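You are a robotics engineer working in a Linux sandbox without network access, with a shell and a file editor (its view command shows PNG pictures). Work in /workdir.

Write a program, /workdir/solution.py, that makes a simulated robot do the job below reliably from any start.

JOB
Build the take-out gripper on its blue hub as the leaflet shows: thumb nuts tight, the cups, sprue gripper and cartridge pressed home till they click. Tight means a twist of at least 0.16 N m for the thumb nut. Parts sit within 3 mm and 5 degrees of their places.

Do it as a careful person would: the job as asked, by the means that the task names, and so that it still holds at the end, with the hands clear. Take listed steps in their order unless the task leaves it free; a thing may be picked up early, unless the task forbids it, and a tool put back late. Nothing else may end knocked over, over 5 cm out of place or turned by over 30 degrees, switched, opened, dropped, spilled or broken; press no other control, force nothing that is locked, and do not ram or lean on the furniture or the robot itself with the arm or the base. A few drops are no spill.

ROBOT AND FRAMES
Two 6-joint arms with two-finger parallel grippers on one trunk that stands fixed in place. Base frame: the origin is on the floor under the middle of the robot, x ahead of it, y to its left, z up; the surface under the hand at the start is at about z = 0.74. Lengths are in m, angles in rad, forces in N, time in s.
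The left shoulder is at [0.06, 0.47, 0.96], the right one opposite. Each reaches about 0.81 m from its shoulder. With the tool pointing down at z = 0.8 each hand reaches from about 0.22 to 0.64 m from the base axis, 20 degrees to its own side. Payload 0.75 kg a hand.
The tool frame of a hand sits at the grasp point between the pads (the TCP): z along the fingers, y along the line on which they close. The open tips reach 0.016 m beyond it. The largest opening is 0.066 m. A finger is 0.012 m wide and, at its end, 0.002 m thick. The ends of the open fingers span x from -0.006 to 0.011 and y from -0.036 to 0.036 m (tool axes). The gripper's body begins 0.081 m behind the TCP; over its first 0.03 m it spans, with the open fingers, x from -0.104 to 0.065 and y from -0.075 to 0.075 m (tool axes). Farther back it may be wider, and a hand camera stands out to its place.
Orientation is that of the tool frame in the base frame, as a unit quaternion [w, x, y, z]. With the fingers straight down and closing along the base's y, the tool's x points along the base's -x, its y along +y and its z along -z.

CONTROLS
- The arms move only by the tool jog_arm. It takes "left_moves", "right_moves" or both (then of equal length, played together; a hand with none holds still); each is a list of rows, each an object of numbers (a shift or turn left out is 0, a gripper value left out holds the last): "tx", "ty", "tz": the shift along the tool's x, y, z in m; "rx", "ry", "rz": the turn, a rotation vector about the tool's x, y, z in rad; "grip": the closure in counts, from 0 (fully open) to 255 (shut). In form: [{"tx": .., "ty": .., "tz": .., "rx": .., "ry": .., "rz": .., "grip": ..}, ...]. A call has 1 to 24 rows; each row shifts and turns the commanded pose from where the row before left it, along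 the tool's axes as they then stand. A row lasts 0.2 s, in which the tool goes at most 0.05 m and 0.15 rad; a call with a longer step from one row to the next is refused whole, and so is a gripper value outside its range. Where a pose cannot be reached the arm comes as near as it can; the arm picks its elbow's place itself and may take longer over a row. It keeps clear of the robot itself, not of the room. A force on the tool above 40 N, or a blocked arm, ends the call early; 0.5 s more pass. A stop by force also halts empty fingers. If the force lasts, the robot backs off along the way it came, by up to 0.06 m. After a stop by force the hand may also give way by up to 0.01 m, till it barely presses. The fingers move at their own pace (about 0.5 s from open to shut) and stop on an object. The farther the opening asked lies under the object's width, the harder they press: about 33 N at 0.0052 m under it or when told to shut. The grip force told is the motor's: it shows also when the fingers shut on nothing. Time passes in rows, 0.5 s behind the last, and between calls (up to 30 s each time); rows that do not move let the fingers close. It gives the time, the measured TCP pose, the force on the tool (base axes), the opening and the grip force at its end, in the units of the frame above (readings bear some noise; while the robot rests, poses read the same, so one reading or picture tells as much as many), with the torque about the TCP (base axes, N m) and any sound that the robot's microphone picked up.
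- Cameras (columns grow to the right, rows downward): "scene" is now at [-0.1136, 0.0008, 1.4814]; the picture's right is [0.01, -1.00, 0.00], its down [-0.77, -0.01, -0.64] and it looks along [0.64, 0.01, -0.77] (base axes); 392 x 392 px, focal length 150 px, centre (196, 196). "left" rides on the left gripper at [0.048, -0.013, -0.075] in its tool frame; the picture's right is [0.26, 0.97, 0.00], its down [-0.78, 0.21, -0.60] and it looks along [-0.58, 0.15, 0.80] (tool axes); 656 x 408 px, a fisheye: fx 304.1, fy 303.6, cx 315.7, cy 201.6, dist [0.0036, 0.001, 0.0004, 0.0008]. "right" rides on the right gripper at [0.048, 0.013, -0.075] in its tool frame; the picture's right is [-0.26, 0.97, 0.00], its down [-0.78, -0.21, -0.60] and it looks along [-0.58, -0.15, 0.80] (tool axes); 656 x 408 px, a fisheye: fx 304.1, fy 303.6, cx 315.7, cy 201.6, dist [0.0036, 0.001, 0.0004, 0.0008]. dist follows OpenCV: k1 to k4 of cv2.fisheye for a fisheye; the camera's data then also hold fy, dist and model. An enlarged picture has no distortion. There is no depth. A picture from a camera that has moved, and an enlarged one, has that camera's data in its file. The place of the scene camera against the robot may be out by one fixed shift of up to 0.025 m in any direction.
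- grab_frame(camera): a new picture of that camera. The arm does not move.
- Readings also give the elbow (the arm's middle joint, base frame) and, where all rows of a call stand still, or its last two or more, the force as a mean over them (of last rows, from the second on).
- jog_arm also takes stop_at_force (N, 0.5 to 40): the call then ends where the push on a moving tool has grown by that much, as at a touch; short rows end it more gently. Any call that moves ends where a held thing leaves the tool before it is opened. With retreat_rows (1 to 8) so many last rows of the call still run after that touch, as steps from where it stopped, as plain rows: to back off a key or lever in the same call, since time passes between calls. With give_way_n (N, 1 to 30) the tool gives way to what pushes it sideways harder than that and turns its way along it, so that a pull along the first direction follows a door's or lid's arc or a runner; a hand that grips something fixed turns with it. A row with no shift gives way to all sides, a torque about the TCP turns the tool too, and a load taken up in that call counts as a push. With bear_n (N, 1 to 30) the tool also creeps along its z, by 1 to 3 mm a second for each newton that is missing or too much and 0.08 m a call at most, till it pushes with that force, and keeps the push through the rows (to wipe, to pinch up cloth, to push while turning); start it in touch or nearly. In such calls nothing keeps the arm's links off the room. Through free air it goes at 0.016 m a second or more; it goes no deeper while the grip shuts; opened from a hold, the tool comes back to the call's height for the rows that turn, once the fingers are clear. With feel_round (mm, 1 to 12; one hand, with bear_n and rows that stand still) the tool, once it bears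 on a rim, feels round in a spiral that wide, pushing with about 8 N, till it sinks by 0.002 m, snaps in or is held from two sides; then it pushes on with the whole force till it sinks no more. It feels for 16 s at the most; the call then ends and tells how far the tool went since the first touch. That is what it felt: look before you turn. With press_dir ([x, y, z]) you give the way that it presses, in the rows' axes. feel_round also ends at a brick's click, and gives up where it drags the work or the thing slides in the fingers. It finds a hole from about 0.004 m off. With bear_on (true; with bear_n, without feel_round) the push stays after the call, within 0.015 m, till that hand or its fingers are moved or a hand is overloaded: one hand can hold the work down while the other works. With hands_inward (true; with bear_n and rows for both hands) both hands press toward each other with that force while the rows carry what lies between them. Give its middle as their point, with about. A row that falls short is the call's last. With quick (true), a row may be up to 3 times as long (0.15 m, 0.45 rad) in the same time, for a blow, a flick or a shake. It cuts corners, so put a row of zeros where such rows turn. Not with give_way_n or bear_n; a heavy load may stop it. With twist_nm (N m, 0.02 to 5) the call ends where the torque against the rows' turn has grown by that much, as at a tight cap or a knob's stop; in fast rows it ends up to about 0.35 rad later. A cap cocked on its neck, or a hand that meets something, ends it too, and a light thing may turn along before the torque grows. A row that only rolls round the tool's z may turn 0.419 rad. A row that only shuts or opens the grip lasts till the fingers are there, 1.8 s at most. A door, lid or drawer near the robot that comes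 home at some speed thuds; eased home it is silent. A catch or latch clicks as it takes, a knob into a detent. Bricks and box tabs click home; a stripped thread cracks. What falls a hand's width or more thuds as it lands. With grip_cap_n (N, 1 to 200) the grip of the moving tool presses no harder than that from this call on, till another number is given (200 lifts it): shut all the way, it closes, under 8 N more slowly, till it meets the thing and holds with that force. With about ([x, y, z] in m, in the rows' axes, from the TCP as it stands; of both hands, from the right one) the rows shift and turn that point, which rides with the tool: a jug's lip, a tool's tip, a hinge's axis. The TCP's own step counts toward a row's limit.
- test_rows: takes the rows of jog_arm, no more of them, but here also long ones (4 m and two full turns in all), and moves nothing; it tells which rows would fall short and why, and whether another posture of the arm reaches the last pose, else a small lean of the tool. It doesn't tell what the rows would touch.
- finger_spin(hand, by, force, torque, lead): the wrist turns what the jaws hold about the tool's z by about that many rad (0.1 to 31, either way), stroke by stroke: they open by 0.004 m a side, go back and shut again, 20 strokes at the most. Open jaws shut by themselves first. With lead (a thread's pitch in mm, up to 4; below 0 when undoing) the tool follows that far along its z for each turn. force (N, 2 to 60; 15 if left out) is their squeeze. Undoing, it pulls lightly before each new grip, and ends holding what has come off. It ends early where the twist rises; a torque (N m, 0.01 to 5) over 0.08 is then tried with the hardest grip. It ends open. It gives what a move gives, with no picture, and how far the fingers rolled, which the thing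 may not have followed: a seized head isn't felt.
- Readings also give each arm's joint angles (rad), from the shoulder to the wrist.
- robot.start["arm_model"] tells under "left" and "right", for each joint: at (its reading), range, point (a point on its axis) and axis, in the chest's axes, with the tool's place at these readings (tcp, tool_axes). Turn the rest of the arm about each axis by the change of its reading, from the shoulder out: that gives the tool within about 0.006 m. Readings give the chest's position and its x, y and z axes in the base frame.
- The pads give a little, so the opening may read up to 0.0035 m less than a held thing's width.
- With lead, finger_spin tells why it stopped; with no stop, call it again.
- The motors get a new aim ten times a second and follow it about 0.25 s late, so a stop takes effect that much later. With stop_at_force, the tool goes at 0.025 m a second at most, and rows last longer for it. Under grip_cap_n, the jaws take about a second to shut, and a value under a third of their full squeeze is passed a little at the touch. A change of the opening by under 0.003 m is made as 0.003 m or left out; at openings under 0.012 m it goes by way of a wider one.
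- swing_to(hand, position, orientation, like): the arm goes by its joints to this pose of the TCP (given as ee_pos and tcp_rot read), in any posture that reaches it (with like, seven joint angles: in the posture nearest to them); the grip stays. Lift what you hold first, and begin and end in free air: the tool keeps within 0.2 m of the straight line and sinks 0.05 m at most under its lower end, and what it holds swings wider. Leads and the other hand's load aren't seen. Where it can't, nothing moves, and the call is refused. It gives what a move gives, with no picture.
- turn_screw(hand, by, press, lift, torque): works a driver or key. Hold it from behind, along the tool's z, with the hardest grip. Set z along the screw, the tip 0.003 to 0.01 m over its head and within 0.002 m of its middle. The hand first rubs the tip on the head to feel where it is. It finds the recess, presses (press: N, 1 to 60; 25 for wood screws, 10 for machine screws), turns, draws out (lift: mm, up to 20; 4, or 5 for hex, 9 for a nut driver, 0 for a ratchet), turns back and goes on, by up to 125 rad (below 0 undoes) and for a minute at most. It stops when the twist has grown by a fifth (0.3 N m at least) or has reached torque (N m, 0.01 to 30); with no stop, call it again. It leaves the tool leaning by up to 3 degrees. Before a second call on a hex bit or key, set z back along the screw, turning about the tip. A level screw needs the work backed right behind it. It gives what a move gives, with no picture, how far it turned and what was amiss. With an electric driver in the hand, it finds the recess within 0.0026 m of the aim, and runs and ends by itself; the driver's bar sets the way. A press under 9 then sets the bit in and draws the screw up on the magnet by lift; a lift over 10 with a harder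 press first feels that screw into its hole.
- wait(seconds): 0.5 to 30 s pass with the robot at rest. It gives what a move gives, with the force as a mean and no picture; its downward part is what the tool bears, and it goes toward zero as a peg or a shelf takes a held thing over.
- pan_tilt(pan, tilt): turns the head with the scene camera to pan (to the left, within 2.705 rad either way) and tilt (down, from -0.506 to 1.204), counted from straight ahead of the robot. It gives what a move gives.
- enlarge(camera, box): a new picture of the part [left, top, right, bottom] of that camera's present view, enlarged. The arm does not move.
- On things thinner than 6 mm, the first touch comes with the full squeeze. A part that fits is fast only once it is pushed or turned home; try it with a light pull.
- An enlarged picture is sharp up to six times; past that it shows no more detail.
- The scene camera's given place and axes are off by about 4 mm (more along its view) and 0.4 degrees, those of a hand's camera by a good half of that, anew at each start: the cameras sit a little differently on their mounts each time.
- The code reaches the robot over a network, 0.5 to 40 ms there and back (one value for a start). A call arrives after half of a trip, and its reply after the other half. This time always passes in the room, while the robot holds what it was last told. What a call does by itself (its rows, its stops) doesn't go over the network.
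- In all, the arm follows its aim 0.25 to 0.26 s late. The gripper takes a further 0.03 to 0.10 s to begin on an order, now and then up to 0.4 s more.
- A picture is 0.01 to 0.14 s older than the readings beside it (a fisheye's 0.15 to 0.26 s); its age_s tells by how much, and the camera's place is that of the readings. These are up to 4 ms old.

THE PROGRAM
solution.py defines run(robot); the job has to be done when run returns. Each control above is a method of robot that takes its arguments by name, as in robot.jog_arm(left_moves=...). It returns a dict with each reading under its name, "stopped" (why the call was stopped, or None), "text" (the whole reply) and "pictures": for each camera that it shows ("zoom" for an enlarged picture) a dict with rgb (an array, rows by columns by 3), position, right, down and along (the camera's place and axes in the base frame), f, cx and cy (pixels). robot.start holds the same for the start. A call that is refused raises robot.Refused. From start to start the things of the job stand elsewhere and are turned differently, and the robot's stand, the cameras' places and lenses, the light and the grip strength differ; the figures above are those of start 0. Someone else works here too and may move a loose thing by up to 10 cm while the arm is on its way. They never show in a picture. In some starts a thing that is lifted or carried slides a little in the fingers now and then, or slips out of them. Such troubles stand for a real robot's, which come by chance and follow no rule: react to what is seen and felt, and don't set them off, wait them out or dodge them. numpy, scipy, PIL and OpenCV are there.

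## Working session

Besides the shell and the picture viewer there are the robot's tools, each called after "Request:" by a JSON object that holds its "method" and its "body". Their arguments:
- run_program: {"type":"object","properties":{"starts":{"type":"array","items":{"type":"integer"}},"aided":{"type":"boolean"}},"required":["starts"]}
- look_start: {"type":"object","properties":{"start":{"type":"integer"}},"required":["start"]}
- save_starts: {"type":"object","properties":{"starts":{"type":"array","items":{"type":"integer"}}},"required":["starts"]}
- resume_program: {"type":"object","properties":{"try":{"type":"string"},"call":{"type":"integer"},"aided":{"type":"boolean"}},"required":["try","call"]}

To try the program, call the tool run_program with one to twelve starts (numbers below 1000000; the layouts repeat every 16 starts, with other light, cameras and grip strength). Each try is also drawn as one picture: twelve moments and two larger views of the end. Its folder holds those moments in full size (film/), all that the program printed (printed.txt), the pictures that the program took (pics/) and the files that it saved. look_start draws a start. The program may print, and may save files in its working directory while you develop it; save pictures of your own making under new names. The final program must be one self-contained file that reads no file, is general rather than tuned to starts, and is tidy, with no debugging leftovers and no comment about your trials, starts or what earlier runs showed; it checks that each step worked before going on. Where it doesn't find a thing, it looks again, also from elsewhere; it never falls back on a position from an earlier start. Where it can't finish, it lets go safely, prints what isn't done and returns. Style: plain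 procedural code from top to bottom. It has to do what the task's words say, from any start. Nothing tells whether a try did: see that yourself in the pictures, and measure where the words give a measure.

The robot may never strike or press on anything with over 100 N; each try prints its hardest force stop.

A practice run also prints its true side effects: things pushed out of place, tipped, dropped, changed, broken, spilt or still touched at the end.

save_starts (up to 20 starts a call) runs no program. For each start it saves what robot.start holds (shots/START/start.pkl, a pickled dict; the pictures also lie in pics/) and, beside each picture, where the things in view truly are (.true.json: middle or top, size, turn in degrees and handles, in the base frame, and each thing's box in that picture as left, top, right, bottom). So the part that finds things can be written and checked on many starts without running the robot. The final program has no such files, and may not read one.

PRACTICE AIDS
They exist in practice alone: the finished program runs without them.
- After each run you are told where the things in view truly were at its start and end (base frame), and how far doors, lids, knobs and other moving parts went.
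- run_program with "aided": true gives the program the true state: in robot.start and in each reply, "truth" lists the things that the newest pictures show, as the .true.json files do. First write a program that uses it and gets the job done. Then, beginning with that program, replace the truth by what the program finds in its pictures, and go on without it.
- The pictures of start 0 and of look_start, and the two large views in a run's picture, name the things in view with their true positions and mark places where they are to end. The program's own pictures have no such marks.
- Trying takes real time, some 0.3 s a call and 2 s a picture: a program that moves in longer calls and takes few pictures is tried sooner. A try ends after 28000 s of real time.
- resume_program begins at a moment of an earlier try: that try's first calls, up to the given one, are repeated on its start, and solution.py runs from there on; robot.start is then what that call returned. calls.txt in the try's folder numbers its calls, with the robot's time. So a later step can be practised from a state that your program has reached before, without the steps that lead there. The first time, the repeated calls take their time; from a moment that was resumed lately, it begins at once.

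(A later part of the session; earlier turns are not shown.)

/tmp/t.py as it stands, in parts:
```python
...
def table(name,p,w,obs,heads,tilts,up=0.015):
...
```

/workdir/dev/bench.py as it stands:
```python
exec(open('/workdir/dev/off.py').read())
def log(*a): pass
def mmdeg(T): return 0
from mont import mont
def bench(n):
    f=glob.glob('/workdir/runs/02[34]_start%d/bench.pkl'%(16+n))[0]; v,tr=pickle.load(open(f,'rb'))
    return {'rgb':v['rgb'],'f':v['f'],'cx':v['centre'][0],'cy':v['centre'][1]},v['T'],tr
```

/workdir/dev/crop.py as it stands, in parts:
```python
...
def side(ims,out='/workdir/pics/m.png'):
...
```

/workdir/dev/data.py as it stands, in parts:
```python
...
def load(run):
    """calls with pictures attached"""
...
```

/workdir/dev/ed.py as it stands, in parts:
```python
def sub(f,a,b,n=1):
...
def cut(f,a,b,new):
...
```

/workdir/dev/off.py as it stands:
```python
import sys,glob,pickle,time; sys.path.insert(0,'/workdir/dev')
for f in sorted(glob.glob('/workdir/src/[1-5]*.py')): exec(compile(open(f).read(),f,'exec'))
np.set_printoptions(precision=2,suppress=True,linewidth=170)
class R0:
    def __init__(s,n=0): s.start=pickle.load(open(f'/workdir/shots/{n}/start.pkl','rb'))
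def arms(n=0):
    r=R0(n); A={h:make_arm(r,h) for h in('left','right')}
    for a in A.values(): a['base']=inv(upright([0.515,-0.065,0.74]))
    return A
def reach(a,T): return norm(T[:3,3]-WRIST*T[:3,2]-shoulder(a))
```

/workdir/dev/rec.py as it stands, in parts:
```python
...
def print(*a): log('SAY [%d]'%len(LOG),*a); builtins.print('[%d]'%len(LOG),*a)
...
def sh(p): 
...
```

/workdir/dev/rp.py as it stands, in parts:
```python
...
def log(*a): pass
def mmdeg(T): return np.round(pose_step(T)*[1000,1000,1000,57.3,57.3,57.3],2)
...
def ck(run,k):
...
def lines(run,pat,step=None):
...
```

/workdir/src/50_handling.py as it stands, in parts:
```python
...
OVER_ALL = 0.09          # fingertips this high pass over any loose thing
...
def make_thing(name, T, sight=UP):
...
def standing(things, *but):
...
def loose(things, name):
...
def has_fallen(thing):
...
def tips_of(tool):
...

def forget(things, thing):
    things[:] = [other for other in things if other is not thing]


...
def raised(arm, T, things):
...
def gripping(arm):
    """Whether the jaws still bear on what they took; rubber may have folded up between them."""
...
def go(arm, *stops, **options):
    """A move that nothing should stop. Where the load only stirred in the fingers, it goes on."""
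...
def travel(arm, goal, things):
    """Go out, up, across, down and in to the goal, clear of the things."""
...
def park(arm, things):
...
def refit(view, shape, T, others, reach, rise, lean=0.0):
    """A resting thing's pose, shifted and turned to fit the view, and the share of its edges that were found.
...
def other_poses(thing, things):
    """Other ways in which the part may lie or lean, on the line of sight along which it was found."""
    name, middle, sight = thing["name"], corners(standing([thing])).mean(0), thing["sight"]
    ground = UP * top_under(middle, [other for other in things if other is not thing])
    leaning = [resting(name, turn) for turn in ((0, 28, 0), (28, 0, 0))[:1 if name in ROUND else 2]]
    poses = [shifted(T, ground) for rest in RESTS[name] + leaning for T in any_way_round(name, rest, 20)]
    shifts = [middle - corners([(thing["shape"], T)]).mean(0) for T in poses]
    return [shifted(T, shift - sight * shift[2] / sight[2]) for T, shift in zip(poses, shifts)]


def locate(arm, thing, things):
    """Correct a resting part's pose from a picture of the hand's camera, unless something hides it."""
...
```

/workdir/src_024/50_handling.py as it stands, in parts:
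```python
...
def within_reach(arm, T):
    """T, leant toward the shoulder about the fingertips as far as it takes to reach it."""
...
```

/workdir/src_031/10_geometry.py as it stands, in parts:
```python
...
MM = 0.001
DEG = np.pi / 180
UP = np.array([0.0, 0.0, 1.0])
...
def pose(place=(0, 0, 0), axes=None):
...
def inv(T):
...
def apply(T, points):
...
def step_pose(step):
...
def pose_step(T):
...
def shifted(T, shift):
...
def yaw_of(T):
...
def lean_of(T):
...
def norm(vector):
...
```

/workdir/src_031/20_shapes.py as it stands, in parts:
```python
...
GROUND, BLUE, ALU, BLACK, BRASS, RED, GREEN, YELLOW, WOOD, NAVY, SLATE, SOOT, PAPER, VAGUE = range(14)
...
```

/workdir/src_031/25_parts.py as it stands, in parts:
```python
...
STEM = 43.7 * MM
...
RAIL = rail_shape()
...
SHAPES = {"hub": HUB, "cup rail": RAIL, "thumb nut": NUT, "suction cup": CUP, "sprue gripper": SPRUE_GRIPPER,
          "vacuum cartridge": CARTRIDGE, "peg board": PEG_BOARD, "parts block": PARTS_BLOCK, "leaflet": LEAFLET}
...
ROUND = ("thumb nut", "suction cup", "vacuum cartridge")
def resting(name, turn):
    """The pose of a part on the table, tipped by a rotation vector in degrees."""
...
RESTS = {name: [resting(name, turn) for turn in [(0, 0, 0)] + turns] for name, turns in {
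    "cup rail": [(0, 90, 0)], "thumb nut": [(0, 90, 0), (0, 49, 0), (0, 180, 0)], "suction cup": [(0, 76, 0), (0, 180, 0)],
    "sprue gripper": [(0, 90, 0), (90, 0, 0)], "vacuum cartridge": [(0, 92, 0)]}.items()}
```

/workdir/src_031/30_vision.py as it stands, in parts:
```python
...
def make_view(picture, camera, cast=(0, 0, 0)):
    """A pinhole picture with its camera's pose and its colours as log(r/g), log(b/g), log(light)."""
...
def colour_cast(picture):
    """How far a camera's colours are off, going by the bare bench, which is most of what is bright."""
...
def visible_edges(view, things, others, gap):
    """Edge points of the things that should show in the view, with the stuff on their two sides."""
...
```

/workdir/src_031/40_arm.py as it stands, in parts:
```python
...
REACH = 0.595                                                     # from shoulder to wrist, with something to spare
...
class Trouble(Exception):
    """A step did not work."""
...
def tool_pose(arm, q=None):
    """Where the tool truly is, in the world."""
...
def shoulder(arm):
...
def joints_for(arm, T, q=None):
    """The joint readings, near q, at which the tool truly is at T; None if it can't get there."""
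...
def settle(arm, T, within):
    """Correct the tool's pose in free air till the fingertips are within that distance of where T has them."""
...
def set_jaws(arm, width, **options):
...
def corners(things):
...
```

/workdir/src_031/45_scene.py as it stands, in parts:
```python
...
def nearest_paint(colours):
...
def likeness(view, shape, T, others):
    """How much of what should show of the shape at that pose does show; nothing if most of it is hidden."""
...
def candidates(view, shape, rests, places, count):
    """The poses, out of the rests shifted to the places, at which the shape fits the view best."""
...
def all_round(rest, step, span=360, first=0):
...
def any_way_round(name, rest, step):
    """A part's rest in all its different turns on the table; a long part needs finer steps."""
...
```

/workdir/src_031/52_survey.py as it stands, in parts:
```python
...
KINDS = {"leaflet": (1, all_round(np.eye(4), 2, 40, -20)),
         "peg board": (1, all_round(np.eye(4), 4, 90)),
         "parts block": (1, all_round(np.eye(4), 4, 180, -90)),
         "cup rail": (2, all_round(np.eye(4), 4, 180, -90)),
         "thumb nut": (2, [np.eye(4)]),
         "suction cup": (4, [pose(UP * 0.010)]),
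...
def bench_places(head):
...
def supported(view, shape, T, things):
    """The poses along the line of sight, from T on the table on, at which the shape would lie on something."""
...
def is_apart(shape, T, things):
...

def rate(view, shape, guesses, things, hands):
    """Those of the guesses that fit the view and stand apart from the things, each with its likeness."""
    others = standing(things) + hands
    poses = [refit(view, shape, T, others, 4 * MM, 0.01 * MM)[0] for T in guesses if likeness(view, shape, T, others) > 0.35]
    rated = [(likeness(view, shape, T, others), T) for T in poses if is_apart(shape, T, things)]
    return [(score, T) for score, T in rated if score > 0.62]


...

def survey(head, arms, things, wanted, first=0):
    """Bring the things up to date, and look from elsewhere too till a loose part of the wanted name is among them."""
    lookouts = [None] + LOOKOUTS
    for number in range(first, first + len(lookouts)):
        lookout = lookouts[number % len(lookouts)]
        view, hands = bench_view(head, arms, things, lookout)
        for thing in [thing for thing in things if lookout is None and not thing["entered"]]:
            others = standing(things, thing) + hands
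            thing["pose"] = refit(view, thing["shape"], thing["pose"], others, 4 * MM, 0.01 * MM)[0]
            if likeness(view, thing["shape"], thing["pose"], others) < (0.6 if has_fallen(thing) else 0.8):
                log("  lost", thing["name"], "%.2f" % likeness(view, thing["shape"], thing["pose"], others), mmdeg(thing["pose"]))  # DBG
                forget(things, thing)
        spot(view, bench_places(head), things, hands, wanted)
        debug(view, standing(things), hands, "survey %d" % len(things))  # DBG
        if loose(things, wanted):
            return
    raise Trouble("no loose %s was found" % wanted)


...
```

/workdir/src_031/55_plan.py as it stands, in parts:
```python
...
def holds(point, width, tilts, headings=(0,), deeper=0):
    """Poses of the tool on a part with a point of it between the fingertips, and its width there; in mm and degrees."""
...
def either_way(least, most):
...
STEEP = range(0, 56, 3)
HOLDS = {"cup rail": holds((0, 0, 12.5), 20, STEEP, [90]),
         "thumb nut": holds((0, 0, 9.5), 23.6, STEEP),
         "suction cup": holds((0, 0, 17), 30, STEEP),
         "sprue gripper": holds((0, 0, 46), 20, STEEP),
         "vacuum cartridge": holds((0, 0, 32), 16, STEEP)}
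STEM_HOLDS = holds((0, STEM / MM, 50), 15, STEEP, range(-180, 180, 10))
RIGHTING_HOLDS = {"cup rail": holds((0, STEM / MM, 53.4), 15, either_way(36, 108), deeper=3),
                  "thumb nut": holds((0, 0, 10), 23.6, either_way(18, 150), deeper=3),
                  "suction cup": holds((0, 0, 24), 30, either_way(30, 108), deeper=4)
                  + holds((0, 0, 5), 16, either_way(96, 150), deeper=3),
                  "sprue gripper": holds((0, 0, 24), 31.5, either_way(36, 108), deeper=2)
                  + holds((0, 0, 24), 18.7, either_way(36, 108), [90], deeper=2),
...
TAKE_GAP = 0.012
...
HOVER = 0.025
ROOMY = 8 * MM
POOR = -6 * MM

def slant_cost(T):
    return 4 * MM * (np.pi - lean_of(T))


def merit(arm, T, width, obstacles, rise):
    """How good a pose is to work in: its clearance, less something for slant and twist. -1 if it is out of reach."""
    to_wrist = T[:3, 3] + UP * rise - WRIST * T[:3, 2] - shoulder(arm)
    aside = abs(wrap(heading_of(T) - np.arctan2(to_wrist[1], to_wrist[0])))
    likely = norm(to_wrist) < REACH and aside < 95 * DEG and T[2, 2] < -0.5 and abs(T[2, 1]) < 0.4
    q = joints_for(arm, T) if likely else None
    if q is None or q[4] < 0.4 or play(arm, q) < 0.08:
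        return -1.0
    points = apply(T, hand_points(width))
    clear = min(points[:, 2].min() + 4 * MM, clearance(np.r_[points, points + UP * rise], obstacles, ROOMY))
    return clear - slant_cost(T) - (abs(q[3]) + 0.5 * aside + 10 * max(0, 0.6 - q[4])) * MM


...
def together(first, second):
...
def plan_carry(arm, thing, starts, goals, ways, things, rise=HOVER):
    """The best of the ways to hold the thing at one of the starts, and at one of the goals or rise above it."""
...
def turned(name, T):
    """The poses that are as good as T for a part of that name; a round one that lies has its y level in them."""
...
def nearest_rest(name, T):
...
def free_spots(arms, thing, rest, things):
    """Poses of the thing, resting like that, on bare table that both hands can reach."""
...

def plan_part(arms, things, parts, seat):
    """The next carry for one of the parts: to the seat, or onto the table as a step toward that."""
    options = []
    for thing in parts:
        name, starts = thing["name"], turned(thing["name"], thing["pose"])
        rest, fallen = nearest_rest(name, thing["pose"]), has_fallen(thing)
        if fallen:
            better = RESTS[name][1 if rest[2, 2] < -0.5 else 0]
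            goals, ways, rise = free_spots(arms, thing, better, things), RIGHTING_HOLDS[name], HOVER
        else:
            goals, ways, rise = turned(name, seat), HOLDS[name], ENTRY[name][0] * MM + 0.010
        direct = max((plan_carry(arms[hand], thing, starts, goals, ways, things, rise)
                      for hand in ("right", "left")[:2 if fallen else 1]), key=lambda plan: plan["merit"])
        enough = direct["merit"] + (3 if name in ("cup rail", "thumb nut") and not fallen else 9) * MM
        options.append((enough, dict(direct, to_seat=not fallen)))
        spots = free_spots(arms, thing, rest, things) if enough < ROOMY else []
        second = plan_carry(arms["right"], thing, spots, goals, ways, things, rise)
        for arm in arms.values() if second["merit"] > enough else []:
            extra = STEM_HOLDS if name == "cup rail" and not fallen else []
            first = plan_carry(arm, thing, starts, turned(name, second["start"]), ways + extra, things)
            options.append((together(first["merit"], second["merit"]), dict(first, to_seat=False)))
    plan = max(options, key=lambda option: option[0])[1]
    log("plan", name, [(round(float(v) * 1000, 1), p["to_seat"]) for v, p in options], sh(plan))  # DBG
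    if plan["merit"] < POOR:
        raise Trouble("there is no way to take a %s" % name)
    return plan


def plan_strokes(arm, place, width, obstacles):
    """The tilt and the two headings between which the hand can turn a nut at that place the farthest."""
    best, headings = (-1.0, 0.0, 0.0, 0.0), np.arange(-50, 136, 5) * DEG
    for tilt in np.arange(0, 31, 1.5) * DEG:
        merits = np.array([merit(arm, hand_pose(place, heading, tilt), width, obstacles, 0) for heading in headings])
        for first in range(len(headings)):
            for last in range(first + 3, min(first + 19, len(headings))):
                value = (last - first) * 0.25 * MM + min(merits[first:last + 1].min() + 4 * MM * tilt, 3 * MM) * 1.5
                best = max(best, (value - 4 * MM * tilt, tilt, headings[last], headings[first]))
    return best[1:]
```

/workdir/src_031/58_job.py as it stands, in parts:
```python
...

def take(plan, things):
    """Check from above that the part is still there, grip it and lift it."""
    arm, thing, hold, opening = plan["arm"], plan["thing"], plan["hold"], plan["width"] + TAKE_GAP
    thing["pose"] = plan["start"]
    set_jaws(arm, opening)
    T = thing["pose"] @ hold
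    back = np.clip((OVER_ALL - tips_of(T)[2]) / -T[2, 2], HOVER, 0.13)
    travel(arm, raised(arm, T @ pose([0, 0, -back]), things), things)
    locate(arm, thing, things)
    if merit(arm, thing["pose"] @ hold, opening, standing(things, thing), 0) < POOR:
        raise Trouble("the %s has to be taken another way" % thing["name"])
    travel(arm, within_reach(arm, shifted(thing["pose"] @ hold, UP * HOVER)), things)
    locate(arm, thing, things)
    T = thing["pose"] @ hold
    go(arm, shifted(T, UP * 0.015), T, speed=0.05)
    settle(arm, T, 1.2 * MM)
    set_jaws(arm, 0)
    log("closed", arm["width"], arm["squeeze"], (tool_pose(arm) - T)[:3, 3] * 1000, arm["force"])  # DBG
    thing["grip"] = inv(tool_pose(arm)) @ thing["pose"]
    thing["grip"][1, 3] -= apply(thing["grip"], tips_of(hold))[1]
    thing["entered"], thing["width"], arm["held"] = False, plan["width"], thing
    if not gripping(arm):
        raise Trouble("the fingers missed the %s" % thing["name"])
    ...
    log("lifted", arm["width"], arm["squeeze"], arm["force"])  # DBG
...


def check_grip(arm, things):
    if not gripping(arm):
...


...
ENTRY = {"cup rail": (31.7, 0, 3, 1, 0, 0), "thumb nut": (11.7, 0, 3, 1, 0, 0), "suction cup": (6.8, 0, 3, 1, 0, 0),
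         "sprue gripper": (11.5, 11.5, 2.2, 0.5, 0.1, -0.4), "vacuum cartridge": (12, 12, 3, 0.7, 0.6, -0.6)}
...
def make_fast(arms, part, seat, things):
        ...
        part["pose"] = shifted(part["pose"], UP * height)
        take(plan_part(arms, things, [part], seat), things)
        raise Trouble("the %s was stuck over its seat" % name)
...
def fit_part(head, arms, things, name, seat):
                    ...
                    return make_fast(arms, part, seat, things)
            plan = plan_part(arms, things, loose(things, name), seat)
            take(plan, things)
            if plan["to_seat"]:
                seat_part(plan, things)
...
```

View /tmp/a.png

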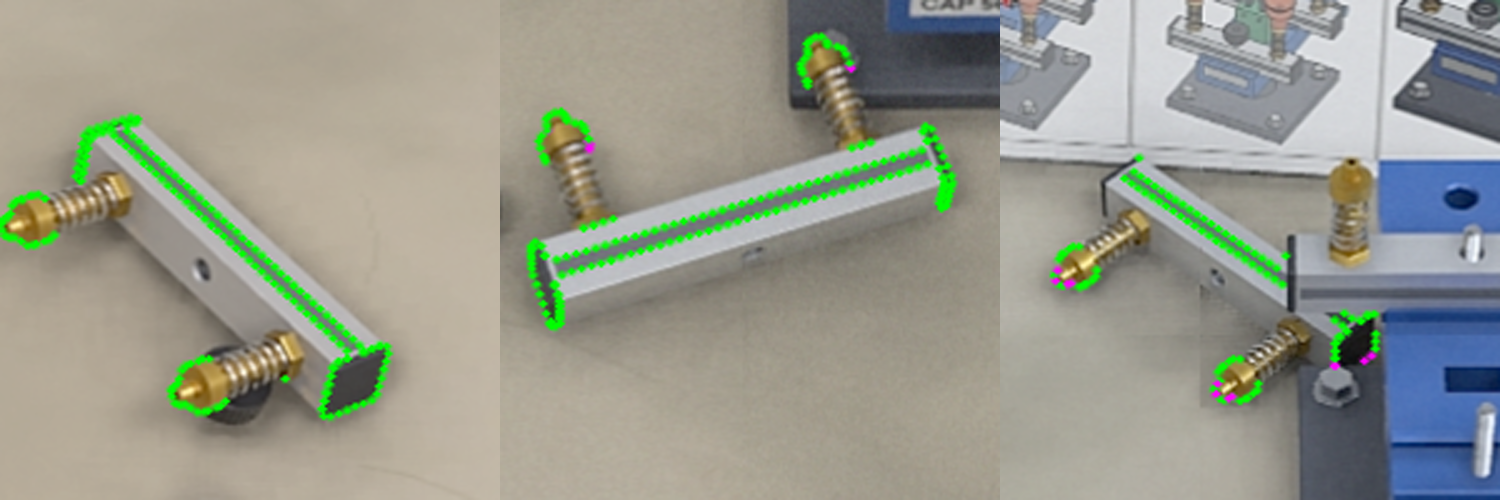

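```bash
cd /workdir && cat > dev/t55.py <<'E'
exec(open('/workdir/dev/rp.py').read())
head,A,things=ck('031_start55',1); things=[t for t in things if t['fitted'] or t['name'] not in('cup rail','thumb nut')]
def tilt_(T): return (180-lean_of(T)/DEG)*np.sign(-T[2,0]+1e-9)
middle=(shoulder(A['left'])+shoulder(A['right']))/2*[1,1,0]
for name,ri,bi in (('cup rail',1,0),('thumb nut',1,0),('thumb nut',2,0),('thumb nut',3,1),('suction cup',1,0),('suction cup',2,1),('sprue gripper',1,0),('sprue gripper',2,0),('vacuum cartridge',1,0)):
  th=make_thing(name,np.eye(4)); rest=RESTS[name][ri]
  for hand,aside in (('left',0),('right',0),('left',0.16)):
    arm=A[hand]; t0=time.time()
    goals=[shifted(T,middle+[0.27,aside,0]) for T in all_round(RESTS[name][bi],20)]
    out=[]
    for T in all_round(rest,30):
        p=plan_carry(arm,th,turned(name,shifted(T,middle+[0.27,aside,0])),goals,RIGHTING_HOLDS[name],things)
        out.append('  .  ' if p['merit']<-0.5 else '%5.1f'%(p['merit']*1000))
    print('%-16s %d %-5s %.2f'%(name,ri,hand,aside),' '.join(out),'%.0f s'%(time.time()-t0))
E
python3 dev/t55.py
```

```text
cup rail         1 left  0.00   .     2.8   2.9   2.5   1.4   1.8   2.8   .     .     .     .     .   3 s
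cup rail         1 right 0.00   .     .     .     .     .     2.7   2.8   2.2   .     1.8   2.8   .   3 s
cup rail         1 left  0.16   3.0   2.9   3.2   2.9   1.9   .     2.7   2.6   2.9   2.3   2.4   2.5 4 s
thumb nut        1 left  0.00   .     2.3   2.6   2.2   .     2.2   2.6   2.3   .     .     .     .   4 s
thumb nut        1 right 0.00   .     .     .     .     .     2.3   2.5   2.2   .     2.3   0.9   .   4 s
thumb nut        1 left  0.16   2.4   2.2   3.1   2.8   2.4   .     2.9   2.1   2.3   2.4   2.5   2.5 6 s
thumb nut        2 left  0.00   3.7   5.1   4.9   4.7   4.5   4.7   4.8   5.0   4.0   3.7   3.8   3.7 4 s
thumb nut        2 right 0.00   3.7   3.8   3.8   3.8   4.0   5.0   4.8   4.6   4.5   4.6   4.9   3.6 4 s
thumb nut        2 left  0.16   5.1   4.9   5.1   4.8   4.8   4.7   4.8   5.0   4.9   5.2   5.3   5.3 6 s
thumb nut        3 left  0.00  -1.2  -1.2  -1.2  -1.2  -1.2  -1.2  -1.2  -1.2  -1.2  -1.2  -1.2  -1.2 7 s
thumb nut        3 right 0.00  -1.2  -1.2  -1.2  -1.2  -1.2  -1.2  -1.2  -1.2  -1.2  -1.2  -1.2  -1.2 7 s
thumb nut        3 left  0.16  -0.3  -0.3  -0.3  -0.3  -0.3  -0.3  -0.3  -0.3  -0.3  -0.3  -0.3  -0.3 12 s
suction cup      1 left  0.00   .     3.9   3.8   3.2   .     3.3   3.8   3.9   .     .     .     .   3 s
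suction cup      1 right 0.00   .     .     .     .     .     3.9   3.8   3.2   .     3.2   3.9  -2.5 3 s
suction cup      1 left  0.16   4.0   3.9   4.5   3.7   3.1   2.5   4.1   3.7   3.9   4.1   4.2   4.2 5 s
suction cup      2 left  0.00   1.6   1.6   1.6   1.6   1.6   1.6   1.6   1.6   1.6   1.6   1.6   1.6 7 s
suction cup      2 right 0.00   1.5   1.5   1.5   1.5   1.5   1.5   1.5   1.5   1.5   1.5   1.5   1.5 7 s
suction cup      2 left  0.16   1.9   1.9   1.9   1.9   1.9   1.9   1.9   1.9   1.9   1.9   1.9   1.9 10 s
sprue gripper    1 left  0.00   .     2.8   2.5   1.8   .     1.8   2.5   2.7   .     .     .     .   4 s
sprue gripper    1 right 0.00   .     .     .     .     .     2.7   2.5   1.7   .     1.8   2.2   .   5 s
sprue gripper    1 left  0.16   2.9   2.8   2.9   2.6   1.9   .     2.7   2.6   2.9   3.0   2.9   2.9 5 s
sprue gripper    2 left  0.00   .     .     .     .     3.2   3.3   2.6   .     2.6   3.3   3.2   .   5 s
sprue gripper    2 right 0.00   2.6   2.2   .     .     .     .     .     .     3.2   3.2   2.5   .   5 s
sprue gripper    2 left  0.16   3.2   3.1   3.1   3.2   3.1   3.7   3.4   2.7   .     3.5   2.9   3.1 8 s
vacuum cartridge 1 left  0.00   .     1.8   1.3   0.4   .     0.4   1.3   1.8   .     .     .     .   2 s
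vacuum cartridge 1 right 0.00   .     .     .     .     .     1.7   1.3   0.4   .     0.5   1.4   .   3 s
vacuum cartridge 1 left  0.16   1.9   1.6   1.5   1.1   0.6  -0.4   1.3   1.5   1.7   2.0   2.3   2.2 4 s
```

```bash
cd /workdir && cat dev/t24.py dev/t26.py dev/ed.py; cat > dev/t56.py <<'E'
exec(open('/workdir/dev/rp.py').read())
def sview(run,c):
    v=pickle.load(open(f'runs/{run}/v{c:04d}.pkl','rb')); p=dict(rgb=v['rgb'],f=v['f'],cx=v['centre'][0],cy=v['centre'][1]); return make_view(p,v['T'],colour_cast(p))
if sys.argv[1]=='1':
  def paints_near(view):
    if "paints" not in view:
        paint = nearest_paint(view["colours"]); light=view['colours'][...,2]
        groove = (cv2.morphologyEx(light, cv2.MORPH_BLACKHAT, np.ones((9,9))) > 0.25) & (paint==ALU)
        paint[groove]=BLACK
        bits = sum(cv2.dilate((paint == k).astype(np.uint16), np.ones((3, 3))) << k for k in range(WOOD + 1))
        view["paints"] = np.pad(bits, 1)
    return view["paints"]
name='cup rail'
for run,k,c in (('031_start54',1,244),('031_start55',1,281),('029_start11',1,279),('031_start54',1,250),('031_start55',1,287)):
    head,A,things=ck(run,k); things=[dict(t,entered=t['fitted']) for t in things if t['fitted'] or t['name'] not in(name,'thumb nut')]
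    view=sview(run,c); o=standing(things); out=[]
    for th in (90,67,45,0):
        G=candidates(view,RAIL,any_way_round(name,resting(name,(0,th,0)),12),bench_places(head),6)
        for r,T in enumerate(G):
            l0=likeness(view,RAIL,T,o)
            if l0<0.3: continue
            T2,s=refit(view,RAIL,T,o,4*MM,2*MM,8*DEG); e,u=(len(visible_edges(view,[(RAIL,T2)],a,3)['points']) for a in(o,[]))
            out.append((s,likeness(view,RAIL,T2,o),l0,th,e/max(u,1),r,T2))
    out.sort(key=lambda x:-x[0]-x[1])
    for s,l,l0,th,vis,r,T in out[:5]: print(run,c,'share %.2f like %.2f (%.2f) th %d rank %d vis %.2f lean %.0f'%(s,l,l0,th,r,vis,lean_of(T)/DEG),T[:3,3]*1000,is_apart(RAIL,T,things))
E
python3 dev/t56.py 1
```

```text
exec(open('/workdir/dev/bench.py').read())
def drawv(view,things):
    im=(255*(view['rgb']/255)**0.7).astype(np.uint8)
    for k,th in enumerate(things):
        e=visible_edges(view,[th],things[:k]+things[k+1:],4)
        for p in e['pixels']: cv2.circle(im,tuple(int(v) for v in np.round(p*8)),8,(0,255,0),-1,cv2.LINE_AA,3)
    return im
ims=[]
for n in range(int(sys.argv[1]),16,2):
    p,T,tr=bench(n); t0=time.time(); v=make_view(p,T,colour_cast(p)); P=grid(BENCH,0.003)
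    c=candidates(v,HUB,all_round(np.eye(4),3,60,-30),P,1)
    H,s,C=fit(v,[(HUB,np.eye(4))],c[0],[0.01,0.01,0.012,0.4*DEG,0.4*DEG,3*DEG],reach=0.006)
    v['T']=inv(H)@T; P=grid(apply(inv(H),BENCH)*[1,1,0],0.003); things=[make_thing('hub',np.eye(4))]
    spot(v,P,things,[])
    out=[]
    for t in tr:
        c=[(th['pose'][:2,3]-np.array(t['centre'][:2])+[0.515,-0.065],th) for th in things if th["name"]==t["name"]]
        if t['name'] in KINDS:
            if not c: out.append('MISSING '+t['name']); continue
            d,th=min(c,key=lambda x:norm(x[0])); out.append('%s %.0f,%.0f%s'%(t['name'][:5],*(d*1000),' %.0f°'%(wrap(yaw_of(th['pose'])-(t['yaw']+90)*DEG,np.pi/2)/DEG) if t['name'][:3] in('cup','spr','peg','par') else ''))
    print(n,'%.1fs'%(time.time()-t0),' | '.join(out))
    cv2.imwrite('/tmp/l%d.png'%n,drawv(v,standing(things))[...,::-1])
exec(open('/workdir/dev/off.py').read())
def log(*a): print(*a)
def tilt_(T): return (180-lean_of(T)/DEG)*np.sign(-T[2,0]+1e-9)
def sh(p): 
    if p['merit']<-0.5: return 'none'
    a,b=p['start']@p['hold'],p['goal']@p['hold']
    return '%s m%.1f y%.0f t%.0f>%.0f h%.0f>%.0f start %s goal %s'%(p['arm']['hand'],p['merit']*1000,tips_of(p['hold'])[1]*1000,tilt_(a),tilt_(b),heading_of(a)/DEG,heading_of(b)/DEG,p['start'][:2,3],p['goal'][:3,3])
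BASEZ={'cup rail':(0,90),'thumb nut':(0,0),'suction cup':(0.010,0),'sprue gripper':(0.018,90),'vacuum cartridge':(0.018,0),'peg board':(0,0),'parts block':(0,90)}
def true_things(tr):
    things=[make_thing('hub',np.eye(4)),make_thing('leaflet',upright([0.135,0.10,0]))]
    for t in tr:
        if t['name'] in BASEZ:
            z,dy=BASEZ[t['name']]; things.append(make_thing(t['name'],upright([t['centre'][0]-0.515,t['centre'][1]+0.065,z],(t['yaw']+dy)*DEG)))
    return things
STEPS=[('cup rail',(x,0,0.066)) for x in(.042,-.042)]+[('thumb nut',(x,0,0.086)) for x in(.042,-.042)]+[('suction cup',(x,y,.1225)) for x in(.042,-.042) for y in (STEM,-STEM)]+[('sprue gripper',(0,0,.066)),('vacuum cartridge',(.0909,0,.066))]
if __name__=='__main__':
  for n in range(int(sys.argv[1]),16,2):
    A=arms(n); things=true_things(pickle.load(open(glob.glob('/workdir/runs/02[34]_start%d/bench.pkl'%(16+n))[0],'rb'))[1]); t0=time.time(); print(n)
    things[1]['pose'][0,3]=[130,165,221,130,190,200,231,190,192,161,218,171,222,184,149,191][n]*MM
    for name,seat in STEPS:
        for k in range(3):
            p=plan_part(A,things,loose(things,name),pose(seat)); p['thing']['pose']=p['goal']
            if p['to_seat']: p['thing']['fitted']=True; break
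    print(time.time()-t0)
def sub(f,a,b,n=1):
    s=open(f).read(); assert s.count(a)>=1,(f,a); assert n!=1 or s.count(a)==1,(f,a,s.count(a)); open(f,'w').write(s.replace(a,b))
def cut(f,a,b,new):
    s=open(f).read(); i=s.index(a); j=s.index(b,i) if b else len(s); open(f,'w').write(s[:i]+new+s[j:])
031_start54 244 share 1.00 like 1.00 (0.72) th 90 rank 0 vis 1.00 lean 69 [-58.66 193.49   4.7 ] True
031_start54 244 share 1.00 like 1.00 (0.49) th 90 rank 4 vis 1.00 lean 69 [-57.77 193.73   3.61] True
031_start54 244 share 0.99 like 1.00 (0.99) th 67 rank 0 vis 1.00 lean 69 [-59.63 193.25   5.88] True
031_start54 244 share 0.81 like 0.79 (0.65) th 90 rank 1 vis 1.00 lean 111 [-69.26 207.65   9.47] True
031_start54 244 share 0.81 like 0.79 (0.50) th 67 rank 2 vis 1.00 lean 111 [-67.46 208.04   7.22] True
031_start55 281 share 0.97 like 0.93 (0.77) th 67 rank 0 vis 1.00 lean 80 [-117.74   71.41    5.42] True
031_start55 281 share 0.97 like 0.93 (0.85) th 90 rank 0 vis 1.00 lean 80 [-118.03   71.4     5.84] True
031_start55 281 share 0.77 like 0.77 (0.73) th 90 rank 1 vis 1.00 lean 101 [-99.47  78.1    9.72] True
031_start55 281 share 0.77 like 0.77 (0.67) th 67 rank 1 vis 1.00 lean 101 [-99.35  78.1    9.48] True
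031_start55 281 share 0.55 like 0.65 (0.69) th 45 rank 1 vis 1.00 lean 36 [-110.92   74.48    7.41] True
029_start11 279 share 0.89 like 0.90 (0.92) th 90 rank 0 vis 0.83 lean 90 [121.29  76.84   8.87] True
029_start11 279 share 0.89 like 0.90 (0.60) th 67 rank 1 vis 0.83 lean 90 [120.4   76.79   9.73] True
029_start11 279 share 0.79 like 0.73 (0.72) th 90 rank 1 vis 0.71 lean 90 [106.18  90.8    9.75] True
029_start11 279 share 0.79 like 0.72 (0.68) th 67 rank 2 vis 0.72 lean 90 [106.93  90.78   9.01] True
029_start11 279 share 0.63 like 0.74 (0.75) th 90 rank 2 vis 0.69 lean 92 [114.45 100.54  10.62] False
031_start54 250 share 0.93 like 0.98 (0.96) th 67 rank 0 vis 1.00 lean 68 [-60.13 193.33   7.  ] True
031_start54 250 share 0.93 like 0.98 (0.34) th 67 rank 2 vis 1.00 lean 68 [-60.09 193.34   7.08] True
031_start54 250 share 0.93 like 0.98 (0.59) th 45 rank 0 vis 1.00 lean 68 [-60.04 193.3    6.66] True
031_start54 250 share 0.93 like 0.98 (0.74) th 90 rank 0 vis 1.00 lean 68 [-60.   193.36   6.74] True
031_start54 250 share 0.92 like 0.98 (0.45) th 90 rank 4 vis 1.00 lean 68 [-60.02 193.34   6.77] True
031_start55 287 share 0.86 like 0.85 (0.86) th 90 rank 0 vis 1.00 lean 79 [-119.94   71.52    7.31] True
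031_start55 287 share 0.86 like 0.85 (0.75) th 67 rank 0 vis 1.00 lean 78 [-119.76   71.44    6.86] True
031_start55 287 share 0.85 like 0.85 (0.67) th 45 rank 1 vis 1.00 lean 78 [-119.47   71.3     6.18] True
031_start55 287 share 0.68 like 0.69 (0.62) th 90 rank 1 vis 1.00 lean 102 [-101.36   78.13   11.13] True
031_start55 287 share 0.67 like 0.68 (0.61) th 67 rank 1 vis 1.00 lean 100 [-101.45   77.95   10.34] True
```

```bash
cd /workdir && for r in 47 58; do echo == $r; grep -v glide runs/031_start$r/dbg.txt | grep -B7 -A4 "another way" | cut -c1-210 | head -60; done; grep -h SAY runs/031_start{46,48,49,50,51,52,53,59}/dbg.txt | cut -c1-150
```

```text
== 47
  [603] grip thumb nut 0.91 [-1.37  0.04  0.17  0.   -0.    0.  ]
     free 0.90 [ 0.1  -0.02 -0.33 -1.36  0.93  0.02]
  [607] grip thumb nut 0.89 [ 0.01  0.06 -0.12  0.    0.   -0.  ]
down [-0.27  0.78 -0.37  0.01  0.08 -0.11] [-1.   2.   5.8]
  [627] survey 14
plan thumb nut [(10.5, True)] right m7.5 y0 t0>0 h60>50 start [-0.16  0.11] goal [-0.04  0.    0.09]
  [633] locate thumb nut 0.85 [ 0.62  0.25  1.41  0.    0.   -0.  ]
SAY [633] Trying again: the thumb nut has to be taken another way.
  [646] survey 14
plan thumb nut [(10.5, True)] right m7.5 y0 t0>0 h60>50 start [-0.16  0.11] goal [-0.04  0.    0.09]
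  [652] locate thumb nut 0.88 [ 0.97 -0.35 -0.27  0.    0.   -0.  ]
SAY [652] Trying again: the thumb nut has to be taken another way.
  [662] survey 14
plan thumb nut [(10.5, True)] right m7.5 y0 t0>0 h50>50 start [-0.16  0.11] goal [-0.04  0.    0.09]
  [668] locate thumb nut 0.87 [ 0.26  0.01 -0.13  0.    0.    0.  ]
SAY [668] Trying again: the thumb nut has to be taken another way.
  [681] survey 14
plan thumb nut [(10.5, True)] right m7.5 y0 t0>0 h90>50 start [-0.16  0.11] goal [-0.04  0.    0.09]
  [686] locate thumb nut 0.90 [ 0.09  0.06  0.22  0.    0.   -0.  ]
  [690] locate thumb nut 0.88 [ 0.03  0.3  -0.67  0.    0.    0.  ]
== 58
  tried cup rail [0. 0. 0.] landed [-1.03 -0.6  -5.96] True
  rail [-0.31  0.5  -0.92  0.07 -0.13  0.13] [-0.4 -1.4  4.7]
  [188] seat cup rail 0.94 [ 0.8  -0.05 -1.2   0.    0.    0.01]
CHECKPOINT 1 188 None real 303 cpu 46
  [201] survey 14
plan cup rail [(-997.0, True), (5.0, False), (-1000.0, False)] left m4.4 y44 t36>36 h-7>-20 start [0.12 0.13] goal [-0.16  0.02  0.  ]
  [207] locate cup rail 0.97 [ 0.34  1.41 -1.57  0.    0.    0.33]
SAY [207] Trying again: the cup rail has to be taken another way.
  [220] survey 14
plan cup rail [(-997.0, True), (4.7, False), (-1000.0, False)] left m4.0 y44 t39>39 h-7>-20 start [0.12 0.13] goal [-0.16  0.02  0.  ]
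  [226] locate cup rail 0.96 [-0.78  0.09 -0.26  0.    0.    0.14]
  [230] locate cup rail 0.97 [-0.41 -0.13  0.5   0.    0.   -0.11]
SAY [1252] The take-out gripper is built.
SAY [316] Trying again: the left hand was stopped: stopped in row 7 (left hand): the held thing left the tool; the commanded pose is now the measured 
SAY [345] Trying again: the thumb nut is not where it was.
SAY [1351] The take-out gripper is built.
SAY [688] Trying again: the thumb nut is not where it was.
SAY [1307] The take-out gripper is built.
SAY [1241] The take-out gripper is built.
SAY [1292] The take-out gripper is built.
SAY [753] Trying again: the thumb nut is not where it was.
SAY [1355] The take-out gripper is built.
SAY [1252] The take-out gripper is built.
SAY [1234] The take-out gripper is built.
```

```bash
cd /workdir && cat > /tmp/e.py <<'E'
import sys; sys.path.insert(0,'/workdir/dev')
from ed import *
f='src/45_scene.py'
sub(f,'''        paint = nearest_paint(view["colours"])
''','''        paint = nearest_paint(view["colours"])
        groove = cv2.morphologyEx(view["colours"][..., 2], cv2.MORPH_BLACKHAT, np.ones((9, 9))) > 0.25
        paint[groove & (paint == ALU)] = BLACK                    # a rail's slot is only grey where the light falls in
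''')
f='src/52_survey.py'
cut(f,'def rate(','def survey(','''def match(view, shape, guess, others, may_lean):
    """How well, from 0 to 1, the shape fits a view from afar near the guess, and its pose there."""
    T, share = refit(view, shape, guess, others, 4 * MM, 0.01 * MM, 8 * DEG * may_lean)
    sight = view["T"][:3, 3] - T[:3, 3]
    T = shifted(T, sight / sight[2] * (corners([(shape, guess)])[:, 2].min() - corners([(shape, T)])[:, 2].min()))
    return (share + likeness(view, shape, T, others)) / 2, T


def rate(view, shape, guesses, things, hands, may_lean):
    """The matches for those of the guesses that stand apart from the things."""
    others = standing(things) + hands
    rated = [match(view, shape, T, others, may_lean) for T in guesses if likeness(view, shape, T, others) > 0.35]
    return [(score, T) for score, T in rated if is_apart(shape, T, things)]


def spot(view, places, things, hands, wanted):
    """Add to the things those that are missing from them and show in the view; a wanted part may have fallen."""
    for name, (count, rests) in KINDS.items():
        shape, missing = SHAPES[name], count - sum(thing["name"] == name for thing in things)
        guesses = candidates(view, shape, rests, places, 6 + 3 * missing) if missing else []
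        rated = rate(view, shape, guesses, things, hands, False)
        for rest in RESTS[name] + LEANS[name] if name == wanted and sum(score > 0.88 for score, _ in rated) < missing else []:
            guesses = candidates(view, shape, any_way_round(name, rest, 12), places, 4 + count)
            guesses = [T for guess in guesses for T in supported(view, shape, guess, things)]
            rated += [(score - 0.04, T) for score, T in rate(view, shape, guesses, things, hands, lean_of(rest) > 0)]
        for score, T in sorted(rated, key=lambda pair: -pair[0]):
            if missing and score > (0.66 if name == wanted else 0.75) and is_apart(shape, T, things):
                log("  found", name, "%.2f" % score, mmdeg(T))  # DBG
                things.append(make_thing(name, T, view["T"][:3, 3] - T[:3, 3]))
                missing -= 1


''')
sub(f,'''            others = standing(things, thing) + hands
            thing["pose"] = refit(view, thing["shape"], thing["pose"], others, 4 * MM, 0.01 * MM)[0]
            if likeness(view, thing["shape"], thing["pose"], others) < (0.6 if has_fallen(thing) else 0.8):
                log("  lost", thing["name"], "%.2f" % likeness(view, thing["shape"], thing["pose"], others), mmdeg(thing["pose"]))  # DBG
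''','''            score, thing["pose"] = match(view, thing["shape"], thing["pose"], standing(things, thing) + hands, has_fallen(thing))
            if score < (0.7 if has_fallen(thing) else 0.8):
                log("  lost", thing["name"], "%.2f" % score, mmdeg(thing["pose"]))  # DBG
''')
f='src/25_parts.py'
open(f,'a').write('''
# How they may lean on something.
LEANS = {name: [resting(name, turn) for turn in turns] for name, turns in {
    "cup rail": [(0, 65, 0), (0, 28, 0), (25, 0, 0)], "thumb nut": [(0, 25, 0)], "suction cup": [(0, 35, 0)],
    "sprue gripper": [(0, 45, 0), (45, 0, 0)], "vacuum cartridge": [(0, 45, 0)]}.items()}
''')
f='src/50_handling.py'
sub(f,'''    leaning = [resting(name, turn) for turn in ((0, 28, 0), (28, 0, 0))[:1 if name in ROUND else 2]]
    poses = [shifted(T, ground) for rest in RESTS[name] + leaning for''','''    poses = [shifted(T, ground) for rest in RESTS[name] + LEANS[name] for''')
E
python3 /tmp/e.py; tail -12 src/25_parts.py
cat > dev/t57.py <<'E'
# scores of true things in head views
exec(open('/workdir/dev/rp.py').read())
def sview(run,c):
    v=pickle.load(open(f'runs/{run}/v{c:04d}.pkl','rb')); p=dict(rgb=v['rgb'],f=v['f'],cx=v['centre'][0],cy=v['centre'][1]); return make_view(p,v['T'],colour_cast(p))
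import collections; S=collections.defaultdict(list)
for d in sorted(glob.glob('runs/031_*'))+sorted(glob.glob('runs/029_*')):
    run=d[5:]; head,A,things=ck(run,0); view=sview(run,lines(run,'survey')[0][0])
    for t in things[1:]:
        o=standing(things,t); T,s=refit(view,t['shape'],t['pose'],o,4*MM,0.01*MM); S[t['name']].append((s,likeness(view,t['shape'],T,o)))
for n,v in S.items(): v=np.array(v); print(n,'share',np.percentile(v[:,0],[0,10,50]),'like',np.percentile(v[:,1],[0,10,50]),'mean',np.percentile(v.mean(1),[0,10,50]))
E
python3 dev/t57.py
```

```text
    return shifted(T, -UP * apply(T, POINTS[name])[:, 2].min())


# How the parts may come to rest: upright, on the side, and otherwise.
RESTS = {name: [resting(name, turn) for turn in [(0, 0, 0)] + turns] for name, turns in {
    "cup rail": [(0, 90, 0)], "thumb nut": [(0, 90, 0), (0, 49, 0), (0, 180, 0)], "suction cup": [(0, 76, 0), (0, 180, 0)],
    "sprue gripper": [(0, 90, 0), (90, 0, 0)], "vacuum cartridge": [(0, 92, 0)]}.items()}

# How they may lean on something.
LEANS = {name: [resting(name, turn) for turn in turns] for name, turns in {
    "cup rail": [(0, 65, 0), (0, 28, 0), (25, 0, 0)], "thumb nut": [(0, 25, 0)], "suction cup": [(0, 35, 0)],
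    "sprue gripper": [(0, 45, 0), (45, 0, 0)], "vacuum cartridge": [(0, 45, 0)]}.items()}
leaflet share [0.75 0.84 0.94] like [0.92 0.99 1.  ] mean [0.84 0.92 0.97]
peg board share [0.78 0.79 0.98] like [1. 1. 1.] mean [0.89 0.89 0.99]
parts block share [0.93 0.94 0.99] like [0.98 0.99 1.  ] mean [0.96 0.97 0.99]
cup rail share [0.94 0.96 0.98] like [0.97 0.98 0.99] mean [0.97 0.97 0.99]
thumb nut share [0.96 0.99 1.  ] like [1. 1. 1.] mean [0.98 0.99 1.  ]
suction cup share [0.95 0.98 1.  ] like [1. 1. 1.] mean [0.98 0.99 1.  ]
sprue gripper share [0.9  0.92 0.96] like [0.87 0.88 0.99] mean [0.9  0.92 0.96]
vacuum cartridge share [0.96 0.98 1.  ] like [0.87 0.9  0.98] mean [0.93 0.95 0.98]
```

```bash
cd /workdir && cat > /tmp/e.py <<'E'
import sys; sys.path.insert(0,'/workdir/dev')
from ed import *
f='src/55_plan.py'
sub(f,'''STEM_HOLDS = holds((0, STEM / MM, 50), 15, STEEP, range(-180, 180, 10))
''','''# A rail can also be shifted by a stem, or by its bar while it lies on its side.
RAIL_HOLDS = holds((0, STEM / MM, 50), 15, STEEP, range(-180, 180, 10)) + [
    (inv(RESTS["cup rail"][1]) @ hold, width) for hold, width in holds((10, 0, 11), 20, either_way(0, 54), [90, -90])]
''')
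sub(f,'''def slant_cost(T):
    return 4 * MM * (np.pi - lean_of(T))
''','''def slant_cost(T):
    """What the hand's slant counts against a pose; it has to point down, with the jaws about level."""
    return 4 * MM * (np.pi - lean_of(T)) if T[2, 2] < -0.49 and abs(T[2, 1]) < 0.45 else 1.0
''')
sub(f,'''    likely = norm(to_wrist) < REACH and aside < 95 * DEG and T[2, 2] < -0.5 and abs(T[2, 1]) < 0.4
    q = joints_for(arm, T) if likely else None
''','''    q = joints_for(arm, T) if norm(to_wrist) < REACH and aside < 95 * DEG and slant_cost(T) < 1 else None
''')
cut(f,'def plan_part(','def plan_strokes(','''def carries(arms, hands, thing, goals, ways, rise, things):
    """The carries, each with its worth, that bring the thing to one of the goals or to a spot on the way there."""
    name, starts = thing["name"], turned(thing["name"], thing["pose"])
    rest, fallen = nearest_rest(name, thing["pose"]), has_fallen(thing)
    direct = max((plan_carry(arms[hand], thing, starts, goals, ways, things, rise) for hand in hands),
                 key=lambda plan: plan["merit"])
    enough = direct["merit"] + (3 if name in ("cup rail", "thumb nut") and not fallen else 9) * MM
    options = [(enough, dict(direct, to_seat=not fallen))]
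    spots = free_spots(arms, thing, rest, things) if enough < ROOMY else []
    sectors = 6 if fallen else 1                                  # a fallen part can't be righted in every turn
    for hand, sector in itertools.product(hands, range(sectors)):
        some = [T for T in spots if int(yaw_of(T @ inv(rest)) * sectors / 2 / np.pi % sectors) == sector]
        second = plan_carry(arms[hand], thing, some, goals, ways, things, rise)
        for arm in arms.values() if second["merit"] > enough else []:
            more = HOLDS[name] * fallen + RAIL_HOLDS * (name == "cup rail")
            first = plan_carry(arm, thing, starts, turned(name, second["start"]), ways + more, things)
            options.append((together(first["merit"], second["merit"]), dict(first, to_seat=False)))
    return options


def plan_part(arms, things, parts, seat):
    """The next carry for one of the parts: to the seat, onto its feet, or to a better spot of the table."""
    options = []
    for thing in parts:
        name = thing["name"]
        if has_fallen(thing):
            better = RESTS[name][1 if nearest_rest(name, thing["pose"])[2, 2] < -0.5 else 0]
            goals = free_spots(arms, thing, better, things)
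            options += carries(arms, ["right", "left"], thing, goals, RIGHTING_HOLDS[name], HOVER, things)
        else:
            options += carries(arms, ["right"], thing, turned(name, seat), HOLDS[name], ENTRY[name][0] * MM + 0.010, things)
    plan = max(options, key=lambda option: option[0])[1]
    log("plan", name, [(round(float(v) * 1000, 1), p["to_seat"]) for v, p in options if v > -0.5], sh(plan))  # DBG
    if plan["merit"] < POOR:
        forget(things, *parts)
        raise Trouble("there is no way to take a %s" % name)
    return plan


''')
f='src/50_handling.py'
sub(f,'''def forget(things, thing):
    things[:] = [other for other in things if other is not thing]
''','''def forget(things, *gone):
    things[:] = [thing for thing in things if not any(thing is other for other in gone)]
''')
f='src/58_job.py'
cut(f,'def take(','def check_grip(','''def inspect(plan, things):
    """Look at the part from above and from close by; tells whether it still can be taken as planned."""
    arm, thing, hold, opening = plan["arm"], plan["thing"], plan["hold"], plan["width"] + TAKE_GAP
    thing["pose"] = plan["start"]
    set_jaws(arm, opening)
    T = thing["pose"] @ hold
    back = np.clip((OVER_ALL - tips_of(T)[2]) / -T[2, 2], HOVER, 0.13)
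    for offset in (-back * T[:3, 2], HOVER * UP):
        above = shifted(thing["pose"] @ hold, offset)
        travel(arm, within_reach(arm, above) if offset[2] == HOVER else raised(arm, above, things), things)
        locate(arm, thing, things)
        change = pose_step(inv(T) @ thing["pose"] @ hold)
        if norm(change * [1, 1, 1, 0.1, 0.1, 0.1]) > 4 * MM and merit(arm, T @ step_pose(change), opening, standing(things, thing), 0) < POOR:
            return False
    return True


def take(arms, things, parts, seat):
    """Plan a carry for one of the parts, grip that part and lift it."""
    for _ in range(3):
        plan = plan_part(arms, things, parts, seat)
        arm, thing, hold = plan["arm"], plan["thing"], plan["hold"]
        park(arms["left" if arm["hand"] == "right" else "right"], things)
        if inspect(plan, things):
            break
    else:
        raise Trouble("it is not clear how the %s lies" % thing["name"])
    T = thing["pose"] @ hold
    go(arm, shifted(T, UP * 0.015), T, speed=0.05)
    settle(arm, T, 1.2 * MM)
    set_jaws(arm, 0)
    log("closed", arm["width"], arm["squeeze"], (tool_pose(arm) - T)[:3, 3] * 1000, arm["force"])  # DBG
    thing["grip"] = inv(tool_pose(arm)) @ thing["pose"]
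    thing["grip"][1, 3] -= apply(thing["grip"], tips_of(hold))[1]
    thing["entered"], thing["width"], arm["held"] = False, plan["width"], thing
    if not gripping(arm):
        raise Trouble("the fingers missed the %s" % thing["name"])
    lift = 0.02 if corners(standing([thing]))[:, 2].min() > 0.005 else 0.012
    go(arm, within_reach(arm, shifted(tool_pose(arm), UP * lift)), speed=0.04)
    log("lifted", arm["width"], arm["squeeze"], arm["force"])  # DBG
    check_grip(arm, things)
    return plan


''')
sub(f,'take(plan_part(arms, things, [part], seat), things)','take(arms, things, [part], seat)')
sub(f,'''            plan = plan_part(arms, things, loose(things, name), seat)
            take(plan, things)
''','''            plan = take(arms, things, loose(things, name), seat)
''')
E
python3 /tmp/e.py
cat > dev/t58.py <<'E'
exec(open('/workdir/dev/rp.py').read())
def log(*a): print(*a)
exec(open('/workdir/dev/rec.py').read().split('def tilt_')[1].split('_run=run')[0].join(['def tilt_','']))
def sview(run,c):
    v=pickle.load(open(f'runs/{run}/v{c:04d}.pkl','rb')); p=dict(rgb=v['rgb'],f=v['f'],cx=v['centre'][0],cy=v['centre'][1]); return make_view(p,v['T'],colour_cast(p))
name='cup rail'
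for run,k,c in (('031_start54',1,244),('031_start55',1,281),('029_start11',1,279)):
    head,A,things=ck(run,k); things=[dict(t,entered=t['fitted']) for t in things if t['fitted'] or t['name'] not in(name,'thumb nut')]
    t0=time.time(); spot(sview(run,c),bench_places(head),things,[],name); print('%.0f s'%(time.time()-t0))
    for k in range(5):
        t0=time.time()
        try: p=plan_part(A,things,loose(things,name),pose([-0.042,0,0.066]))
        except Trouble as e: print(e); break
        p['thing']['pose']=p['goal']; print('   lean %.0f  %.0f s'%(lean_of(p['goal'])/DEG,time.time()-t0))
        if p['to_seat']: break
E
python3 dev/t58.py
```

```text
  found cup rail 0.95 [-63.02 192.39  10.04 -77.2   34.69 113.52]
  found thumb nut 1.00 [-170.89  196.33    0.      0.      0.     -0.  ]
32 s
plan cup rail [(13.0, False)] left m4.0 y44 t15>-54 h-47>20 start [-0.06  0.19] goal [-0.2  0.1  0. ]
   lean 0  3 s
plan cup rail [(9.3, True)] right m6.3 y0 t0>0 h110>90 start [-0.2  0.1] goal [-0.04  0.    0.07]
   lean 0  0 s
  found cup rail 0.91 [-121.2    71.35   10.52  -13.46   78.65   17.27]
  found thumb nut 1.00 [30.7  96.58  0.    0.    0.   -0.  ]
  found thumb nut 1.00 [-103.1   161.29    0.      0.      0.     -0.  ]
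30 s
plan cup rail [(11.6, False)] left m2.6 y44 t-19>60 h20>-120 start [-0.12  0.07] goal [-0.17  0.06  0.  ]
   lean 0  3 s
plan cup rail [(8.7, True)] right m5.7 y0 t3>3 h150>90 start [-0.17  0.06] goal [-0.04  0.    0.07]
   lean 0  0 s
  found cup rail 0.85 [ 119.86   76.8    10.24 -101.28   40.99  102.03]
  found thumb nut 1.00 [-177.09  142.26    0.      0.      0.     -0.  ]
  found thumb nut 1.00 [-64.95 162.43   0.     0.     0.     0.  ]
31 s
plan cup rail [(12.4, False)] left m3.4 y44 t36>-54 h-44>20 start [0.12 0.08] goal [-0.21  0.07  0.  ]
   lean 0  2 s
plan cup rail [(9.2, True)] right m6.2 y0 t0>0 h110>90 start [-0.21  0.07] goal [-0.04  0.    0.07]
   lean 0  0 s
```

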